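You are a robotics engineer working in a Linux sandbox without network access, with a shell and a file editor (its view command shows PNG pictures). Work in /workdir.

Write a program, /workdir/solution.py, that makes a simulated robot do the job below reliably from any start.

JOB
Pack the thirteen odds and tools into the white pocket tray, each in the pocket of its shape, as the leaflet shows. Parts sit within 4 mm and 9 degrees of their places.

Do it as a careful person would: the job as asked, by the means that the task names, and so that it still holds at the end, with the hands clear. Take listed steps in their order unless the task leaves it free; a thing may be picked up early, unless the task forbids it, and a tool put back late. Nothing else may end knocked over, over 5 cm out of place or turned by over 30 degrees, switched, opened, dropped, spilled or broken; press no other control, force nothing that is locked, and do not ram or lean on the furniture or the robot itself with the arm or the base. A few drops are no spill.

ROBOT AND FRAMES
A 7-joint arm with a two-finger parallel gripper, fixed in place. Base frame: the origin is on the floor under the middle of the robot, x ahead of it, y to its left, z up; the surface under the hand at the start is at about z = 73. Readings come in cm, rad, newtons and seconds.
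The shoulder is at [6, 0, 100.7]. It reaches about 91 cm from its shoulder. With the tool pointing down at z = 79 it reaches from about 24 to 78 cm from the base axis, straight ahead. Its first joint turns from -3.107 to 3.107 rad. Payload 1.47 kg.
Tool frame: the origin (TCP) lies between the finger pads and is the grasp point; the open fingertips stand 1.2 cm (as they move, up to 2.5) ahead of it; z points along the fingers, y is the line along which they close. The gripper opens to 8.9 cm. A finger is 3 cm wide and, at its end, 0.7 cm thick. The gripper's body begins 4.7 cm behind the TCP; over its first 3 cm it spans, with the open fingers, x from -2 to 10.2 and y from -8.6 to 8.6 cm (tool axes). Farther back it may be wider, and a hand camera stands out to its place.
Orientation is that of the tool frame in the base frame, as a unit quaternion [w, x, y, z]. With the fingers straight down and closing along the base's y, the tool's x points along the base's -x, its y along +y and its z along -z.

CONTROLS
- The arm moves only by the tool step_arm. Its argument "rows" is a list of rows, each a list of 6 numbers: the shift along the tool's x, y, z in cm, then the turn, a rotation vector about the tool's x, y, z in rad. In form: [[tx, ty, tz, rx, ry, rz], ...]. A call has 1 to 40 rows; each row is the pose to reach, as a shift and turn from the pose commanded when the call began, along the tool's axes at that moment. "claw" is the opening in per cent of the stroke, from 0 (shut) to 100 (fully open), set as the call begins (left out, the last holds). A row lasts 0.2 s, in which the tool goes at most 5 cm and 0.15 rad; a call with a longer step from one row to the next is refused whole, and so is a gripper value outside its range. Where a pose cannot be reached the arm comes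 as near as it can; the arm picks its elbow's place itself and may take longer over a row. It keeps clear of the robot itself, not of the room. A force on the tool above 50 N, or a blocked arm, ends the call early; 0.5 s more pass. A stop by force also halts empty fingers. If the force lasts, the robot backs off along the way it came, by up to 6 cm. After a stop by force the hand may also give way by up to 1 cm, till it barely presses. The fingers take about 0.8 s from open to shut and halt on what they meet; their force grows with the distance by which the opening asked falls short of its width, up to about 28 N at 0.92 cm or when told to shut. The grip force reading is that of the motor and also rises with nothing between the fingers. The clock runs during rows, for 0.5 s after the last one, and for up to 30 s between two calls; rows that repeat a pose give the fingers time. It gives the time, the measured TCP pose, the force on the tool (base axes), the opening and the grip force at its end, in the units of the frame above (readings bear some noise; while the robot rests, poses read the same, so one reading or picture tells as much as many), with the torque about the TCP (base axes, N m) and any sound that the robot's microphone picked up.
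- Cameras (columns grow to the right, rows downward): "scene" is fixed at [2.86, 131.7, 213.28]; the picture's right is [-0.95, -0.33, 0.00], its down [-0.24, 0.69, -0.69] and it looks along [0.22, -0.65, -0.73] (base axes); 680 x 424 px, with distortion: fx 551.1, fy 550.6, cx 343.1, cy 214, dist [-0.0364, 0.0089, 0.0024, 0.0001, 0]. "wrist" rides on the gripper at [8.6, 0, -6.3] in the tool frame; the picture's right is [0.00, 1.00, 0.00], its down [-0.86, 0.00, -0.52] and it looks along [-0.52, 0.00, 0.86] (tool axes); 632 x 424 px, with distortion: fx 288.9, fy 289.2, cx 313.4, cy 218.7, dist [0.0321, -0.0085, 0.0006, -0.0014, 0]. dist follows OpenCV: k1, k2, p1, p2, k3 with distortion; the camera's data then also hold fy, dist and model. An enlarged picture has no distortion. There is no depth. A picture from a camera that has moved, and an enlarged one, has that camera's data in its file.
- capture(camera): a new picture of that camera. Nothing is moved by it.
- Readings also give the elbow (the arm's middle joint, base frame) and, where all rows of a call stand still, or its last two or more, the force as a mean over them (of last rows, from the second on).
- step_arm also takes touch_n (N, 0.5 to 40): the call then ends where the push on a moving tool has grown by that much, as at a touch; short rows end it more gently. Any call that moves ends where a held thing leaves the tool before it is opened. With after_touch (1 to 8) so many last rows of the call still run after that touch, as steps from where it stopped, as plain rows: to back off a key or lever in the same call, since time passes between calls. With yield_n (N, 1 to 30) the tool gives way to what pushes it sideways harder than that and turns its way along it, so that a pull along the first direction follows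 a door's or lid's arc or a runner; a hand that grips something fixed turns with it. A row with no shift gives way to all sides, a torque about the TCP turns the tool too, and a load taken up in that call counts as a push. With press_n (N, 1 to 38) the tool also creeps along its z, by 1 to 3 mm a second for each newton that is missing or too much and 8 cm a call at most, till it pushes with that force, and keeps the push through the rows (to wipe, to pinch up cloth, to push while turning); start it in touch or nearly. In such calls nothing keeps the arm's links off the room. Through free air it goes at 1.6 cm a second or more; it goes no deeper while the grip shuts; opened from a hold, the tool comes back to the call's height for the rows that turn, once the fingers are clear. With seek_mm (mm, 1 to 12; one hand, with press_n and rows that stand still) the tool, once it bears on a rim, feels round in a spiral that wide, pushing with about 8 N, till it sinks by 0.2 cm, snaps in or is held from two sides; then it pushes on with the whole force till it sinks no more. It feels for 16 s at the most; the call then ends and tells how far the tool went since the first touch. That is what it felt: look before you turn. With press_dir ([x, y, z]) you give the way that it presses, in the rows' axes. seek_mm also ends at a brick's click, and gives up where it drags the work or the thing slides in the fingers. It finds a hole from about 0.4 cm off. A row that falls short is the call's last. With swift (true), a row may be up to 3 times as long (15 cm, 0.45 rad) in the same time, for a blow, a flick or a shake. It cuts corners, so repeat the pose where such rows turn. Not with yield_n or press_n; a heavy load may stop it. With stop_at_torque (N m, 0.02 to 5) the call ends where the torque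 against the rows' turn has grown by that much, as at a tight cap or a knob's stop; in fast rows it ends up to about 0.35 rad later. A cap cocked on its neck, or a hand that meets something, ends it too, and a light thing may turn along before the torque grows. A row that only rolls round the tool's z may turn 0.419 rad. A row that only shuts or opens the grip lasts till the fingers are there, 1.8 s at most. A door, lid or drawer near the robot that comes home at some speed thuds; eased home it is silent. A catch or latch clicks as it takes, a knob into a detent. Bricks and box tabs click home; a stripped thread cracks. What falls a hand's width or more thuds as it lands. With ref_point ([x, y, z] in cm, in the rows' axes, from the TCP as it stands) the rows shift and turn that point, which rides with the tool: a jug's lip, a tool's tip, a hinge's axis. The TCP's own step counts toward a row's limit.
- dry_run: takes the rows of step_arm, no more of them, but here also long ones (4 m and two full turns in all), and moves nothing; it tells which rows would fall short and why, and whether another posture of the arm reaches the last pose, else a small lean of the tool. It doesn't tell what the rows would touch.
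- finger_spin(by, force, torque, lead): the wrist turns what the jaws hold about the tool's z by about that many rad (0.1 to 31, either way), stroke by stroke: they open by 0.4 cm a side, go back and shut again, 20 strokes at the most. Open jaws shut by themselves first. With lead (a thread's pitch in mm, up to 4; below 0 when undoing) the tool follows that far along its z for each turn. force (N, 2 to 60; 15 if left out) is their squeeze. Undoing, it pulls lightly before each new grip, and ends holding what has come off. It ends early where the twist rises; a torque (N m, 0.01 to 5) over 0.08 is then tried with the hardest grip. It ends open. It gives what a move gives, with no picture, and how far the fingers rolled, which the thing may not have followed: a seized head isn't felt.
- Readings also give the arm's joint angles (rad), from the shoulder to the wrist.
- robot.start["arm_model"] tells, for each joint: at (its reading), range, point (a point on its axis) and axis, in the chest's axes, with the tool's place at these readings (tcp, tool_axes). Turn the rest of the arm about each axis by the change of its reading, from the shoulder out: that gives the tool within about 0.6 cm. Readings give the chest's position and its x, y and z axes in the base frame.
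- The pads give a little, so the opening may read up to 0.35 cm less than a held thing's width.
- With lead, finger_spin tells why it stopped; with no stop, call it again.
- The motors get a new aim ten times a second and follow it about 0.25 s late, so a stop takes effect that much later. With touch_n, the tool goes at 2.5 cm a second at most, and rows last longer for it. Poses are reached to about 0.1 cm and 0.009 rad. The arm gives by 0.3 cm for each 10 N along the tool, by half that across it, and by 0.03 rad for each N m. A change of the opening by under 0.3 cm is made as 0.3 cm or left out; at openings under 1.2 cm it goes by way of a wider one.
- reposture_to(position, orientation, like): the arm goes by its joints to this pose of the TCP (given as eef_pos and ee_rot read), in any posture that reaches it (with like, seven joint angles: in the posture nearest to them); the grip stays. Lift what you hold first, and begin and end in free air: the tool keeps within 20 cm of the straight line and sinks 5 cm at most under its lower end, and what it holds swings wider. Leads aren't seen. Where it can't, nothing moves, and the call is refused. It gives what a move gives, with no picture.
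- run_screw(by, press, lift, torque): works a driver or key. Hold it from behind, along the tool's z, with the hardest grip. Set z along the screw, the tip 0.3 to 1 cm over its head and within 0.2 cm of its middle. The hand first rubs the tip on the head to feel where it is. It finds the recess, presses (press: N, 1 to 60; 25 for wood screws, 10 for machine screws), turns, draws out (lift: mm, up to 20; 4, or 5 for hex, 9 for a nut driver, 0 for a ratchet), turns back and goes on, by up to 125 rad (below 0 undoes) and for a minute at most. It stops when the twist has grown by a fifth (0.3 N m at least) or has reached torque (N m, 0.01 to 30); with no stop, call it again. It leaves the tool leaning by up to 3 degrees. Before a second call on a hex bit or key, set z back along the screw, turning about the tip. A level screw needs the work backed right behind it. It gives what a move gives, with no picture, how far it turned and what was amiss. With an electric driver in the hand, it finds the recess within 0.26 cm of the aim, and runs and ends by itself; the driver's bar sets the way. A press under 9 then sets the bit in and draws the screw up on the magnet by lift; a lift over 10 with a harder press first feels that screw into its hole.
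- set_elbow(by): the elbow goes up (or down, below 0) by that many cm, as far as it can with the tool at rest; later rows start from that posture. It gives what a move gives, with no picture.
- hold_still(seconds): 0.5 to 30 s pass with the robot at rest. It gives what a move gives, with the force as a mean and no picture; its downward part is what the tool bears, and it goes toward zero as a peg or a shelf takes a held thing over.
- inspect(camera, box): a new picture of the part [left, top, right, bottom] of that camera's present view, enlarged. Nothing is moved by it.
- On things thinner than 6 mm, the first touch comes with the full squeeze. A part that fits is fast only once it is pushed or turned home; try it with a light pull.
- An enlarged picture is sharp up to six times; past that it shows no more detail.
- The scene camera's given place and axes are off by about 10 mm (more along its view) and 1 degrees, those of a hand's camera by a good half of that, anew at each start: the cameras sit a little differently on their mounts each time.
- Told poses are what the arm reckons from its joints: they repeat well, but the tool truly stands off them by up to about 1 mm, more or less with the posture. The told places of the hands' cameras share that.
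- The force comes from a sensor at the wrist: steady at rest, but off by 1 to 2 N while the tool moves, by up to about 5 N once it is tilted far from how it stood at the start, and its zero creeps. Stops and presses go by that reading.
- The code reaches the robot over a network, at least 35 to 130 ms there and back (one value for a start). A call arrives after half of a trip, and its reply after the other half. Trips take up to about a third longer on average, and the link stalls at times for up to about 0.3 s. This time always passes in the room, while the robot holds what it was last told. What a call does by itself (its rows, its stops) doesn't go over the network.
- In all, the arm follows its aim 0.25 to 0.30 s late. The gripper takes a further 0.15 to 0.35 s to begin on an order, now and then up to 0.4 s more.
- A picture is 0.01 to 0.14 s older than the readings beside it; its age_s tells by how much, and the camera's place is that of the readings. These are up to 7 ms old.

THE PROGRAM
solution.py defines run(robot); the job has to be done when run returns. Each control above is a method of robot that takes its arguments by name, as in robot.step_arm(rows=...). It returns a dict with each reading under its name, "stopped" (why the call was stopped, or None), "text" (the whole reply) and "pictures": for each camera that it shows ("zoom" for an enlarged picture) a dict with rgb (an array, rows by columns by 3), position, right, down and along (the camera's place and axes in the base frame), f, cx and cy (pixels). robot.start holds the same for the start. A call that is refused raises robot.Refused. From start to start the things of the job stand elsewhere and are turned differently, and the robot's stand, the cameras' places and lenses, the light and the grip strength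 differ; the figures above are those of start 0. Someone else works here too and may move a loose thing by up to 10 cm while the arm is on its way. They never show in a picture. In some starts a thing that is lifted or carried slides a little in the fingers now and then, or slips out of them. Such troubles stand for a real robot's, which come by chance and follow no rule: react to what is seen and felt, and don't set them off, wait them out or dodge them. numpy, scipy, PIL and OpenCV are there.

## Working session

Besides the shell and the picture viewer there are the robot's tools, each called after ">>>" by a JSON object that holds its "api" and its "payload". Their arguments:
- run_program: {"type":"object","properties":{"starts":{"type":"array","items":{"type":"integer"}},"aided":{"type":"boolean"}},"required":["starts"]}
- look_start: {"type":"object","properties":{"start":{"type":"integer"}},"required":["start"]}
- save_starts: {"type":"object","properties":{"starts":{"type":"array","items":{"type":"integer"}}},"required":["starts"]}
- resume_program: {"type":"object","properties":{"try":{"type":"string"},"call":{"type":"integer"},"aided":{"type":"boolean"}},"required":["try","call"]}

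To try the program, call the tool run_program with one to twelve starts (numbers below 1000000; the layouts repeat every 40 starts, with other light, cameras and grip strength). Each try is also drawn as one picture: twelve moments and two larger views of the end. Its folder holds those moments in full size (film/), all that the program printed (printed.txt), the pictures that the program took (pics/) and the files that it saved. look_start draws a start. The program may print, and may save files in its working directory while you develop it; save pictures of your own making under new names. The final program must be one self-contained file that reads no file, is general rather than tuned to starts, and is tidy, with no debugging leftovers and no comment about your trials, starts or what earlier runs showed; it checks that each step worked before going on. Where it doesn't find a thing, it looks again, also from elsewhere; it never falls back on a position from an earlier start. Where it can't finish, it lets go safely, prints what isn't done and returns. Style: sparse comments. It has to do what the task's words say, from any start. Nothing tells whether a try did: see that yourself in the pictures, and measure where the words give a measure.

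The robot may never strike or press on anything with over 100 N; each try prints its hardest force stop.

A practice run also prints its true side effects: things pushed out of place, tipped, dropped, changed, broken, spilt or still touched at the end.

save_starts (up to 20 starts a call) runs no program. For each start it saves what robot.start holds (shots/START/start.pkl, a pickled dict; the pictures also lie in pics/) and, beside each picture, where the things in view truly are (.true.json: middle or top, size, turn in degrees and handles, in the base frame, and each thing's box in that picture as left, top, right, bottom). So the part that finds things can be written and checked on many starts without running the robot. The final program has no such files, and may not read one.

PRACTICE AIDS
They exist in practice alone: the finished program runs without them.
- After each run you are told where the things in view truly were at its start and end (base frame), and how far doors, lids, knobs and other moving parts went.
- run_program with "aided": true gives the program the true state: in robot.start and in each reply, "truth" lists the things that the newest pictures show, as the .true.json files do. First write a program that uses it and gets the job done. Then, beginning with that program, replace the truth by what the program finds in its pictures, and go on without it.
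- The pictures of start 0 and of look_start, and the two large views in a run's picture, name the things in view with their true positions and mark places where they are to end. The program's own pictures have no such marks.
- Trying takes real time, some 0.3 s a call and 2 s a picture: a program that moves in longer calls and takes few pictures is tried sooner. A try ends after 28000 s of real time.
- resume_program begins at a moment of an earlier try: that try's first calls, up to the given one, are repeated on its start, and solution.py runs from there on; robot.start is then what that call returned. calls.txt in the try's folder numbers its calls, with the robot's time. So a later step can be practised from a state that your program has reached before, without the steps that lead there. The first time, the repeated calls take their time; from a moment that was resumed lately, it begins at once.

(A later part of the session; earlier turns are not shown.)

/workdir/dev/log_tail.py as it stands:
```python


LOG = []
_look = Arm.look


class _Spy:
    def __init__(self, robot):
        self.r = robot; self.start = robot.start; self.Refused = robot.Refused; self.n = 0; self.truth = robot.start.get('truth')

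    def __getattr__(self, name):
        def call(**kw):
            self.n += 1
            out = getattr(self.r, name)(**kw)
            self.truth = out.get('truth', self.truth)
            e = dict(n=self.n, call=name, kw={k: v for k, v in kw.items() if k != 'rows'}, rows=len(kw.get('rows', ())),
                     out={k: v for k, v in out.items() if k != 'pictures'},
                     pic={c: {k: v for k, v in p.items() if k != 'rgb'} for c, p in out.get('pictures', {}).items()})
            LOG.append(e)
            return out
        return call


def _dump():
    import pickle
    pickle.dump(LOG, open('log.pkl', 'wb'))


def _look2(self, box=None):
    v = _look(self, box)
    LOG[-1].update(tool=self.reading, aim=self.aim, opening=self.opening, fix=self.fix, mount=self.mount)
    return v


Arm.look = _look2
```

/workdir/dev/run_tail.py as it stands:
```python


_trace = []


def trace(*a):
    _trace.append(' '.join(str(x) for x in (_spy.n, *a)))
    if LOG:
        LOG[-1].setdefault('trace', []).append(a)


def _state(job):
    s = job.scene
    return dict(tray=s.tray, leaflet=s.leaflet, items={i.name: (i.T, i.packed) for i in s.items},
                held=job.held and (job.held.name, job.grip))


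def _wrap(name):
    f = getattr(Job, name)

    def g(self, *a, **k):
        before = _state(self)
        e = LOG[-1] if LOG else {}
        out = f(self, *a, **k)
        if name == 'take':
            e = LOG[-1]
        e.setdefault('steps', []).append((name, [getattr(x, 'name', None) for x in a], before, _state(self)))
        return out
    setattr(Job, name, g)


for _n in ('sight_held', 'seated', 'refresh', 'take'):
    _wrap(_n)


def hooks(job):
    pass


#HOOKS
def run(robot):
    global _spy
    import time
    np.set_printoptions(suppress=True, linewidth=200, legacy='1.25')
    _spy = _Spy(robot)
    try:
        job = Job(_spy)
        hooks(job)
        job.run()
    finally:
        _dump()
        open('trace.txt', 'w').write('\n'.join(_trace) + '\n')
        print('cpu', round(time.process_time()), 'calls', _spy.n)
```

```bash
cd /workdir && cat build.sh && wc -l src/*.py && ls dev runs
```

```text
#!/bin/sh
cd /workdir && cat src/*.py > dev/lib.py
[ "$1" = sol ] && cp dev/lib.py solution.py
[ "$1" = dev ] && cat dev/lib.py dev/log_tail.py dev/run_tail.py > solution.py
exit 0
  176 src/a_geom.py
   49 src/b_colours.py
   54 src/b_models.py
  108 src/b_parts.py
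  193 src/c_vision.py
   99 src/c_wtable.py
  160 src/c_zfind.py
  168 src/d_arm.py
  336 src/e_plan.py
  598 src/f_job.py
 1941 total
dev:
a.jpg
a.png
b.jpg
base.py
c.jpg
collect.py
data.py
drops.py
ed.py
fit2.py
fitdims.py
fitted0.pkl
fix008.pkl
he0.pkl
judge.py
leaf.pkl
leaf.png
leaf2.png
lib.py
log_tail.py
models.py
mont.py
palette.py
run_tail.py
scene0.jpg
scene10.jpg
scene20.jpg
scene30.jpg
t.py
t_cal.py
t_cases.py
t_cover.py
t_find.py
t_held.py
t_joints.py
t_lying.py
t_marks.py
t_plan.py
t_roll.py
t_roll2.py
t_seated.py
t_slide.py
t_tray.py
trayba.py
trayba2.py
views0.pkl
why.py
wrist0.jpg
wrist10.jpg
wrist20.jpg
wrist30.jpg
x_drop.py
x_roll.py

runs:
002_start1
004_start0
005_start0
006_start0
007_start4
008_start0
008_start1
008_start16
008_start2
008_start23
008_start30
008_start33
008_start36
008_start39
008_start6
008_start7
008_start8
009_start0
009_start1
009_start15
009_start16
009_start19
009_start2
009_start21
009_start29
009_start32
009_start5
009_start6
009_start7
010_start0
011_start0
011_start1
011_start7
012_start0
013_start15
013_start2
013_start5
013_start6
014_start0
014_start16
014_start17
014_start21
014_start23
014_start26
014_start7
015_start0
016_start17
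016_start21
016_start3
```

```bash
cd /workdir && cat src/f_job.py
```

```text
# ---------------------------------------------------------------- the job

TABLE_GUESS = 73.0
SEEN = 0.36
SURVEY = ((0, 41, 0), (0.35, 38, -0.4), (0.9, 42, -0.3), (0.5, 55, 0.15),
          (0, 57, 0.24), (-0.5, 55, 0.15), (-0.9, 42, -0.3), (-0.35, 38, -0.4))
SLIDES = ((0, 0), (0.5, 0), (1.1, 0), (0.4, 0.25), (0.4, -0.25), (0.4, 0.6), (0.4, -0.6))
NUDGES = ((0, 0), (0, 0), (0.14, 0), (-0.14, 0), (0, 0.12), (0, -0.12))


def trace(*a):
    pass


class Job:
    def __init__(self, robot):
        self.robot, self.arm, self.scene = robot, Arm(robot), Scene()
        self.held = self.grip = None
        self.sway = self.hunts = 0

    # ------------------------------------------------ getting about

    def load_points(self, opening):
        points = hand_points(round(opening, 1))
        if self.held is None:
            return points
        return np.vstack([points, apply(self.grip, self.held.part.surface[0][::2])])

    def above(self, tool, opening, level):
        """The tool raised till all that it bears is above this level."""
        return shifted(tool, UP * max(0, level - apply(tool, self.load_points(opening))[:, 2].min()))

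    def route(self, goal, opening):
        """Polar corners from here to the goal: up, across at a height that clears everything, and down."""
        scene, points = self.scene, self.load_points(max(opening, self.arm.opening))
        ends = self.arm.polar(), to_polar(goal)
        lowest = [apply(from_polar(end), points)[:, 2].min() - scene.table for end in ends]
        keep_low = self.held and all(item.T is not None for item in scene.items)
        best = None
        for height in (4.2, 6, 8.5, 11, 15)[0 if keep_low else 2:]:
            a, b = (end + np.eye(6)[2] * max(0, height - low) for end, low in zip(ends, lowest))
            for radius in (99, 56, 44):
                corners = [a] + [np.r_[end[0], radius, end[2:]] for end in (a, b) if end[1] > radius] + [b]
                poses = [T for p, q in zip(corners, corners[1:]) for T in between(p, q, 1.5, 0.12)]
                gap = min(min(scene.clearance(apply(T, points), self.held), 4 * strain(T)[0]) for T in poses)
                if any(scene.cluttered(apply(T, points)) for T in poses):
                    gap = min(gap, 0)
                if best is None or gap > best[0] + 0.2:
                    best = gap, [a] + corners + [b, ends[1]]
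                if gap > 1.3:
                    return best[1]
        return best[1]

    def travel(self, goal, opening=None):
        arm = self.arm
        if np.linalg.norm(goal[:2, 3] - arm.aim[:2, 3]) < 1.2 and angle_between(goal, arm.aim) < 0.1:
            guard = {"touch_n": 6} if self.held and goal[2, 3] < arm.aim[2, 3] else {}
            return arm.line(goal, opening=opening, **guard)
        for again in (False, True):
            if again and not self.unwind():
                break
            poses = arm.path(self.route(goal, opening or arm.opening))
            if arm.can_follow(poses):
                return arm.follow(poses, opening)
        return False

    def unwind(self):
        """Takes the arm up into free air and there into its plain posture."""
        arm = self.arm
        polar = arm.polar()
        high = np.array([polar[0], 40, self.scene.table + 35, 0, 0, 0])
        arm.rise(4)
        arm.follow(arm.path(self.route(from_polar(high + np.eye(6)[5] * np.clip(polar[5], -2, 2)), arm.opening)))
        return arm.tool[2, 3] > self.scene.table + 20 and arm.reposture(high)

    def straighten(self):
        if self.arm.joints[5] < 0 or abs(self.arm.joints[4]) > 1.3:
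            self.unwind()
        self.arm.raise_elbow()

    def station(self, bearing, radius, lean, height=32):
        return from_polar([bearing, radius, self.scene.table + height, 0, -CAMERA_PITCH - lean, 0])

    def station_over(self, T, height, aside=0, back=0):
        bearing, radius = to_polar(T)[:2]
        near = np.clip(radius, 34 + back, 60)
        return self.station(bearing + aside / near, near - back, max(-0.55, (radius - near) / 45 - 0.28), height)

    def look(self, box=None):
        view = self.arm.look(box)
        self.mark_known(view)
        return view

    def mark_known(self, view):
        view.known[:] = 0
        if self.scene.leaflet is not None:
            view.cover(view.known, apply(self.scene.leaflet, LEAFLET.points))
        view.cover(view.known, apply(self.scene.tray, TRAY_BULK.points))
        view.odds_cache.clear()

    def zoom(self, view, points):
        uv = view.project(points)
        half = np.clip(np.abs(uv - uv.mean(0)).max(0) + 15, view.size / 11, view.size / 2)
        middle = np.clip(uv.mean(0), half, view.size - half)
        return self.look([*(middle - half), *(middle + half)])

    def look_twice(self, view):
        """This view and one from beside it, so that heights can be told."""
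        arm, scene = self.arm, self.scene
        level = self.above(arm.aim, arm.opening, scene.table + 8.5)
        goals = [shifted(level, 8 * side * unit(arm.aim[:3, 1] * (1, 1, 0))) for side in (1, -1)]
        goal = min(goals, key=lambda T: scene.room_cost(T, arm.opening) + posture_cost(T)
                   + 0.01 * np.linalg.norm((T - scene.tray)[:2, 3]))
        poses = straight(arm.aim, level, 2) + straight(level, goal, 2)
        if scene.room_cost(goal, arm.opening) < np.inf and arm.can_follow(poses) and arm.follow(poses):
            return [view, self.look()]
        return [view]

    # ------------------------------------------------ the first look round

    def survey(self):
        arm, scene = self.arm, self.scene
        start = [View(picture) for picture in self.robot.start["pictures"].values()]
        scene.tray = upright(best_tray(find_tray(view, TABLE_GUESS) for view in start).T, TABLE_GUESS)
        high = arm.polar()
        high[1:3] = min(high[1], 45), max(high[2], scene.table + 31)
        arm.follow(arm.path([high]), STROKE, settle=0)
        views = self.look_round(to_polar(scene.tray)[0])
        fit = best_tray(find_tray(view, scene.table) for view in views[::4])
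        if fit.support < 0.5:
            views += self.look_round(-to_polar(scene.tray)[0])
            fit = best_tray(find_tray(view, scene.table) for view in views)
        if fit.support < 0.5:
            return False
        scene.tray = upright(fit.T, scene.table)
        close = self.calibrate(views)
        for view in views + close:
            view.pose = view.told @ arm.fix
            self.mark_known(view)
        scene.leaflet = find_leaflet(views, scene.tray)
        for view in views + close:
            self.mark_known(view)
        parts = dict.fromkeys(item.part for item in scene.items)
        self.assign([lead for part in parts for view in views for lead in self.scan(view, part)], scene.items)
        for view in close:
            self.refresh([view])
        for item in scene.items:
            if item.T is None:
                self.hunt(item, fallen=False)
        scene.map_table(views)
        return True

    def look_round(self, bearing):
        views = []
        for turn, radius, lean in SURVEY:
            self.arm.follow(self.arm.path([to_polar(self.station(bearing + turn, radius, lean))]))
            if not views:
                self.arm.raise_elbow()
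            views.append(self.arm.look())
        return views

    def calibrate(self, views):
        """Looks at the tray from four sides to learn how the camera really sits on the hand."""
        arm, scene = self.arm, self.scene
        for _ in range(3):
            bearing, radius = to_polar(scene.tray)[:2]
            close = []
            for twist, height, lean in ((-2.2, 14, 0), (-1.1, 18, 0.3), (1.1, 18, 0.3), (2.2, 14, 0)):
                T = from_polar([bearing, radius - 2, scene.table + height, 0, 0, twist]) @ pose(turn=(0, lean, 0))
                arm.follow(arm.path([to_polar(T)]))
                close.append(arm.look())
            sightings = []
            for view in views + close:
                fit = Fit(scene.tray)
                for reach in (1.2, 0.2):
                    fit = fit_pose([view], TRAY, fit.T, (2, 2, 2, 0.03, 0.03, 0.05), reach)
                if fit.support > 0.6 and fit.seen > 180:
                    sightings.append((view, fit.T))
            if sum(view in close for view, _ in sightings) >= 3:
                arm.fix, scene.tray, left = calibrate(sightings, scene.tray)
                arm.mount = frame(*np.mean([inv(view.reading) @ view.told for view in close], 0)[:3].T)
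                trace('calibrated', arm.fix[:3, 3].round(2), scene.tray[:3, 3].round(2), left.round(2))
                if np.sort(left)[-2] < 0.25:
                    break
            arm.follow(arm.path([to_polar(self.station(bearing, radius - 6, 0))]))
            views = [arm.look()]
            scene.tray = upright(find_tray(views[0], scene.table).T, scene.table)
        return close

    def scan(self, view, part, fallen=False):
        """Looks for the part all over the picture; gives leads as (rating, part, pose)."""
        scene, tumbles = self.scene, UPRIGHT + part.tumbles() * fallen
        centre = view.on_level([view.centre], scene.table)[0]
        fits = search(view, part, scene.table, centre, 42, scene.things() + [(TRAY_BULK, scene.tray)], tumbles)
        if fallen:
            fits += [fit for fit in search_tray(view, part, scene.tray, scene.things())
                     if scene.over_tray(apply(fit.T, part.middle), 3)]
        return [(fit.rating * min(1, fit.visible + 0.2), part, fit.T) for fit in fits]

    def assign(self, leads, items, least=SEEN):
        """Gives the best leads to those of the items that are lost."""
        scene = self.scene
        for rating, part, T in sorted(leads, key=lambda lead: -lead[0]):
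            middle = apply(T, part.middle)
            item = next((item for item in items if item.part is part and item.T is None), None)
            if (item and np.linalg.norm(middle - scene.tray[:3, 3]) < 62
                    and rating > least + 0.25 * sum(np.linalg.norm(middle - lead) < 2 for lead in item.false_leads)
                    and all(shape.distance(apply(inv(P), middle[None]))[0] > 0.6 for shape, P in scene.things())):
                item.put(T, rating > 0.6)
                trace('found', item.name, round(rating, 2), middle.round(1), T[2, :3].round(1))

    # ------------------------------------------------ keeping track

    def sight_tray(self, views):
        """Brings the tray's pose up to date. None if too little of it shows, False if it isn't where it was."""
        scene = self.scene
        fit = fit_pose(views, TRAY, scene.tray, (0.5, 0.5, 0.08, 0.004, 0.004, 0.05), 0.35, scene.things())
        if fit.seen < 60:
            return None
        if fit.support < 0.5:
            trace('tray lost', round(fit.support, 2), fit.seen)
            return False
        scene.move_tray(upright(fit.T, scene.table))
        return fit

    def regain_tray(self):
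        scene = self.scene
        for aside, back in ((0, 0), (12, 6), (-12, 6)):
            self.travel(self.station_over(scene.tray, 24, aside, back))
            view = self.arm.look()
            if self.held:
                view.cover(view.blind, apply(view.tool @ self.grip, self.held.part.points))
            fit = find_tray(view, scene.table, scene.load())
            trace('tray again', round(fit.support, 2), fit.seen, (fit.T - scene.tray)[:3, 3].round(1))
            if fit.support > 0.5:
                scene.move_tray(upright(fit.T, scene.table))
                return True
        return False

    def sight(self, views, item, thorough):
        """The best fit of the item where it should be, or else near there; None if it can't be seen from here."""
        scene, part, view = self.scene, item.part, views[0]
        things = scene.things(item) + [(TRAY_BULK, scene.tray)]
        mask = masked(view, things, apply(item.T, part.middle))
        if judge(view, part, Fit(item.T), mask).visible < 0.5:
            return None
        plain = [view.without(TRAY.rims(scene.tray)) for view in views] if scene.near_tray(item) else views
        fit = (fit_in_depth(plain, part, item.T, things) if len(views) > 1
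               else fit_pose(plain, part, item.T, LYING, 0.4, things))
        fit.rating = max(judge(view, part, fit, mask).rating, 0.8 * fit.support * item.sure)
        if fit.rating > SEEN + 0.1:
            return fit
        fits = search(view, part, scene.table, item.T[:3, 3], 15, things, UPRIGHT + part.tumbles() * thorough)
        if len(views) > 1:
            leads = sorted(search_tray(view, part, scene.tray, scene.things(item)), key=lambda lead: -lead.rating)
            fits += [judge(view, part, fit_in_depth(plain, part, lead.T, things), mask) for lead in leads[:2]]
        return max([fit] + fits, key=lambda fit: fit.rating)

    def refresh(self, views, first=None):
        """Checks the tray and the loose parts near the hand; the first counts as lost if it isn't there."""
        scene = self.scene
        if self.sight_tray(views) is False:
            self.regain_tray()
            return False
        for item in sorted(scene.items, key=lambda item: item is not first):
            if item.T is None or item.packed or item is self.held:
                continue
            if item is not first and np.linalg.norm((item.T - views[0].tool)[:2, 3]) > 24:
                continue
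            fit = self.sight(views if item is first else views[:1], item, item is first)
            trace('sight', item.name, fit and (round(fit.rating, 2), round(fit.support, 2), round(fit.visible, 2), (fit.T - item.T)[:3, 3].round(2))) if item is first or fit and (fit.rating < SEEN + 0.1 or np.linalg.norm((fit.T - item.T)[:3, 3]) > 1) else 0
            if fit and fit.rating > SEEN:
                item.put(fit.T, item.sure or item is first)
            elif item is first:
                item.false_leads.append(apply(item.T, item.part.middle))
                item.T = None
        return True

    def look_closely(self, item, view):
        """Reads from an enlarged picture which way up and round the part is, if that is open. True if it did."""
        part, scene = item.part, self.scene
        facing = abs(unit(view.eye - apply(item.T, part.middle)) @ item.T[:3, 2])
        ends, marks = not item.ends_read and facing > 0.4, part.marks and not item.marks_read and item.T[2, 2] > 0.9
        if not (ends or marks):
            return False
        view = self.zoom(view, apply(item.T, part.points))
        T = fit_pose([view], part, item.T, LYING, 0.15, scene.things(item) + [(TRAY_BULK, scene.tray)]).T
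        if ends:
            T, item.ends_read = read_ends(view, part, T), True
        if part.marks and T[2, 2] > 0.9:
            T, item.marks_read = read_marks(view, part, T), True
        item.T = item.last = T
        return True

    def hunt(self, item, fallen=True):
        """Looks for a lost part, first near where it was, then everywhere; in the end a faint lead will do."""
        scene, leads = self.scene, []
        if fallen:
            item.doubt()
        self.hunts += 1
        bearing = to_polar(scene.tray)[0] + 0.12 * (self.hunts % 3 - 1)
        stations = [self.station_over(T, 25, aside, back) for T in (item.last, scene.tray) if fallen and T is not None
                    for aside, back in ((0, 0), (7, 8), (-7, 8))]
        for station in stations + [self.station(bearing + turn, radius, lean, 29) for turn, radius, lean in SURVEY]:
            self.travel(station, STROKE)
            view = self.look()
            if self.sight_tray([view]) is False:
                self.regain_tray()
            leads += self.scan(view, item.part, fallen)
            self.assign(leads, [item], SEEN + 0.1)
            if item.T is not None:
                return True
        self.assign(leads, [item], 0.2)
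        if item.T is None:
            item.false_leads.clear()
        return item.T is not None

    # ------------------------------------------------ taking a part

    def choose(self, item):
        arm, scene = self.arm, self.scene
        for again in (False, True):
            move = None
            for moves in (scene.moves_home(item, arm.aim), scene.moves_aside(item, arm.aim)):
                for move in itertools.islice(moves, 8):
                    pick, place = move.pick(item.T), scene.target(move) @ move.hand
                    if arm.can_follow(arm.path(to_polar(shifted(T, z * UP)) for T, z in
                                               ((pick, 7), (pick, 0), (pick, 5), (place, 5), (place, 0)))):
                        trace('move', item.name, move.home, round(move.cost, 1), move.skew, to_polar(pick).round(2), to_polar(place).round(2))
                        return move
            if again or move is None or not self.unwind():
                trace('no move', item.name, item.T[:3, 3].round(1), item.T[2, :3].round(2))
                return None

    def close_in(self, item):
        """Brings the open fingers just over the part, as often as it takes; returns the move that then holds."""
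        scene, part = self.scene, item.part
        move, low, stuck = None, False, False
        for _ in range(10):
            move, planned = move or self.choose(item), item.T
            top = apply(planned, part.points)[:, 2].max()
            if move:
                level = top + 0.8 if low else max(top + 2, scene.table + 8.5)
                arrived = self.travel(self.above(move.pick(planned), move.opening, level), move.opening)
            elif stuck:
                return self.drag(item)
            else:
                arrived, low, stuck = self.travel(self.station_over(planned, 14), STROKE), False, True
            if not arrived:
                move, low = None, False
                continue
            views = [self.look()]
            if not low and scene.near_tray(item):
                views = self.look_twice(views[0])
            if not self.refresh(views, item):
                move, low = None, False
            elif item.T is None or len(views) > 1 and self.accept(item, views[-1]):
                return None
            elif (self.look_closely(item, views[-1]) or move is None
                  or np.linalg.norm((item.T - planned)[:3, 3]) > 1 or angle_between(item.T, planned) > 0.15):
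                move, low = None, False
            elif scene.pick_cost(item, item.T, move)[0] == np.inf:
                move, low = None, True
            elif low:
                return move
            else:
                low = True
        return None

    def drag(self, item):
        """Draws a part that can't be gripped a little way with the shut fingertips."""
        arm = self.arm
        for tool, way in self.scene.drags(item, arm.aim)[:6]:
            if self.travel(shifted(tool, 2 * UP), 0):
                trace('drag', item.name, way.round(1))
                arm.line(shifted(tool, -0.8 * UP), step=0.3, touch_n=3)
                arm.line(shifted(arm.aim, way), step=0.4, press_n=4, press_dir=(-arm.aim[2, :3]).tolist())
                arm.rise(7)
                item.T = None
                return

    def take(self, item, move):
        """Goes down and grips; True if the fingers then hold the part."""
        arm = self.arm
        pick = move.pick(item.T)
        arm.line(shifted(pick, UP * (arm.aim - pick)[2, 3]), settle=0)
        down = arm.line(pick, step=0.4, touch_n=5)
        if not down and (arm.tool - pick)[2, 3] < 0.5:
            down = arm.rise(0.15)
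        trace('down', down, (arm.tool - pick)[:3, 3].round(2))
        if down:
            arm.slipped_at = None
            arm.grip(0)
            trace('gripped', arm.opening, move.width)
            least = min(move.width, np.ptp(item.part.body, axis=1) @ np.abs(move.hand[:3, 1]))
            if least - 0.55 < arm.opening < move.width + 0.4:
                move.width = min(move.width, arm.opening + 0.2)
                self.sight_grip(self.look(), item, move)
                return True
            arm.grip(move.opening)
        self.back_off(item)
        return False

    def sight_grip(self, view, item, move):
        """Notes how the part sits in the fingers, which have centred it and turned it into line."""
        part, pads = item.part, pad_frame(view.tool, move.width)
        T = view.tool @ inv(move.hand)
        off = apply(move.swung(item.T), part.middle) - apply(T, part.middle)
        T = shifted(T, off - pads[:3, 1] * (off @ pads[:3, 1]))
        turn, lean = np.abs(move.skew)
        spread = (0.08 + 0.3 * turn + lean, 0.03, 0.04 + lean, 0.004, 0.005 + 0.2 * lean, 0.005)
        fit = fit_pose([view], part, T, spread, 0.2 + 0.3 * turn + lean, base=pads)
        trace('in hand', round(fit.support, 2), fit.seen, (fit.T - T)[:3, 3].round(2), turn_of(fit.T @ inv(T)).round(3))
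        self.held, self.grip = item, inv(view.tool) @ (fit.T if fit.support > 0.4 else T)
        self.sway = np.linalg.norm(view.tool[:2, 2])

    def back_off(self, item):
        level = max(apply(item.T, item.part.points)[:, 2].max() + 1.5, self.scene.table + 8.5)
        self.arm.line(self.above(self.arm.aim, self.arm.opening, level), step=1.2)

    # ------------------------------------------------ setting it down

    def holds(self, move):
        return self.arm.opening > move.width - 0.7 and self.arm.slipped_at is None

    def sight_held(self, view):
        """Checks whether the part has sunk in the fingers, or swung round the pads."""
        part, T, pads = self.held.part, view.tool @ self.grip, pad_frame(view.tool, self.arm.opening)
        aside = 0.03 + 0.3 * (self.sway + np.linalg.norm(view.tool[:2, 2]))
        best = fit_pose([view], part, T, (0.03, 0.02, 0.02, 0.003, 0.005, 0.003), 0.1).support
        trace('held', round(best, 2))
        for drop, pitch in SLIDES:
            if best > (0.42 if pitch else 0.75):
                break
            guess = pads @ pose((0, 0, -drop), (0, pitch, 0)) @ inv(pads) @ T
            spread = (aside + 0.2, 0.015, 0.4, 0.003, 0.12, 0.003) if pitch else (aside, 0.015, 0.4, 0.003, 0.015, 0.003)
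            fit = fit_pose([view], part, guess, spread, 0.3, base=pads)
            sunk = (apply(T, part.middle) - apply(fit.T, part.middle))[2]
            if fit.support > best + 0.25 or fit.support > best + 0.1 and sunk > 0.12 and not pitch:
                best, self.grip = fit.support, inv(view.tool) @ fit.T
                trace('  slid', round(best, 2), (apply(inv(pads) @ fit.T, part.middle) - apply(inv(pads) @ T, part.middle)).round(2), turn_of(inv(pads) @ fit.T @ inv(T) @ pads).round(3))
        self.held.T = self.held.last = view.tool @ self.grip

    def deliver(self, item, move):
        """Carries the part over its target, lines it up by sight and lowers it; True if it went down all the way."""
        arm, scene = self.arm, self.scene
        floor = scene.table + TRAY_TOP if move.home else apply(move.target, item.part.points)[:, 2].min()
        nudges, gap = list(NUDGES), 2.0 if all(other.T is not None for other in scene.items) else 6.0
        goal = scene.target(move) @ inv(self.grip)
        for _ in range(14):
            arrived = self.travel(self.above(goal, move.width, floor + gap))
            if not self.holds(move) or not nudges or arm.stopped:
                return False
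            view = self.look()
            self.sight_held(view)
            tray = self.sight_tray([view])
            if move.home and not tray:
                if not self.regain_tray():
                    return False
                goal, gap = scene.target(move) @ inv(self.grip), 2.0
                continue
            target = tray.T @ move.target if move.home else move.target
            goal = target @ inv(self.grip)
            raised = scene.headroom(goal, move.width, move.home)
            if posture_cost(goal) + scene.place_cost(item, goal, move, 0.2) == np.inf:
                trace('no room', round(raised, 2))
                return False
            miss = np.linalg.norm((apply(target, item.part.points) - apply(item.T, item.part.points))[:, :2], axis=1).max()
            trace('line up', round(miss, 2), round(tray.support, 2) if tray else tray)
            if not arrived or miss > 0.3 or gap > 1:
                gap = 0.5 if miss < 1.5 else 2.0
                continue
            end = shifted(goal, np.r_[(goal[:2, :2] @ nudges.pop(0)), raised])
            arm.line(self.above(end, move.width, floor + 0.4), settle=1)
            arm.line(end, step=0.14, touch_n=4)
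            short = (arm.tool - end)[2, 3]
            trace('lowered', round(short, 2), bool(arm.stopped), 'to seat', round(raised, 2), (arm.tool - end)[:2, 3].round(2))
            item.T = item.last = arm.tool @ self.grip
            entered = item.part.depth - raised - short
            if not move.home or entered > (0.2 if short < 0.35 else 0.45 * item.part.depth):
                return self.holds(move)
        return False

    def set_down(self, item, move, origin):
        """Puts a part that can't be delivered back where it lay, or failing that straight down."""
        arm = self.arm
        if not self.deliver(item, Move(move.hand, move.width, move.skew, origin)) and self.holds(move):
            goal = self.above(shifted(arm.aim, np.r_[(origin @ move.hand - arm.aim)[:2, 3], -99]), move.width, self.scene.table)
            self.travel(shifted(goal, 4 * UP))
            arm.line(shifted(arm.aim, UP * (goal - arm.aim)[2, 3]), step=0.3, touch_n=3)
            item.T = item.last = arm.tool @ self.grip

    def accept(self, item, view):
        """Counts the part as packed if it lies in its pocket, the right way round."""
        scene = self.scene
        if scene.is_home(item):
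            self.look_closely(item, view)
        item.packed = scene.is_home(item)
        if item.packed:
            item.T = item.last = scene.seat(item)
        return item.packed

    def seated(self, views, item):
        """Whether the pictures show the part home in its pocket; if not, notes where it is."""
        scene, part = self.scene, item.part
        seat, things = scene.seat(item), scene.things(item) + [(TRAY_BULK, scene.tray)]

        def rated(prior, spread, reach):
            fit = fit_pose(views, part, prior, spread, reach, things)
            return max(judge(view, part, fit, masked(view, things, apply(fit.T, part.middle)), scene.table + TRAY_TOP).rating
                       for view in views), settle(part, fit.T)

        rating, T = rated(seat, SEATED, 0.25)
        trace('seated', item.name, round(rating, 2), (T - seat)[:3, 3].round(2))
        for lift in (0, 0.5, 1) if rating < 0.7 else ():
            other = rated(shifted(seat, lift * part.depth * UP), ASKEW, 0.5)
            if other[0] > max(rating + 0.1, 0.48):
                rating, T = other
                trace('  askew', round(rating, 2), (T - seat)[:3, 3].round(2), turn_of(inv(seat) @ T).round(2))
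        item.T = item.last = T
        if rating > 0.4:
            return self.accept(item, views[-1])
        item.T, item.packed = None, False
        return False

    def check(self, item):
        views = self.look_twice(self.look())
        if self.sight_tray(views) is False and self.regain_tray():
            views = self.look_twice(self.look())
        return self.seated(views, item)

    def carry(self, item, move):
        """Takes the part to its target, lets go, and sees what became of it."""
        arm, origin = self.arm, move.swung(item.T)
        delivered = self.deliver(item, move)
        if not delivered and self.holds(move):
            item.failed_picks.append(origin @ move.hand)
            self.set_down(item, move, origin)
        slipped = not self.holds(move)
        self.held = None
        if slipped:
            trace('slipped', item.name)
            item.T = item.last = (arm.tool if arm.slipped_at is None else arm.slipped_at) @ self.grip
        if slipped or origin[2, 2] < 0.9:
            item.doubt()
        arm.grip(move.width + 1.0)
        self.back_off(item)
        if move.home and (delivered or np.linalg.norm((item.T - self.scene.target(move))[:2, 3]) < 2):
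            self.check(item)
        elif slipped:
            item.T = None

    def pack(self, item):
        vain_hunts = 0
        for _ in range(14):
            if item.packed or vain_hunts == 2:
                return
            self.straighten()
            if item.T is None and not self.hunt(item):
                vain_hunts += 1
            elif move := self.close_in(item):
                if self.take(item, move):
                    self.carry(item, move)
                else:
                    item.failed_picks.append(move.pick(item.T))

    def inspect(self):
        """Looks over the packed tray once more."""
        self.straighten()
        for _ in range(2):
            views = []
            for aside in (-6, 6):
                self.travel(self.station_over(self.scene.tray, 18, aside), STROKE)
                views.append(self.look())
            if self.sight_tray(views) or not self.regain_tray():
                break
        for item in self.scene.items:
            if item.packed:
                self.seated(views, item)

    def run(self):
        items = self.scene.items
        if not self.survey():
            print("Not done: the tray isn't to be found.")
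            return
        for _ in range(2):
            for item in items:
                self.pack(item)
            self.inspect()
            if all(item.packed for item in items):
                return
        print("Not done:", ", ".join(item.name for item in items if not item.packed))


def run(robot):
    Job(robot).run()
```

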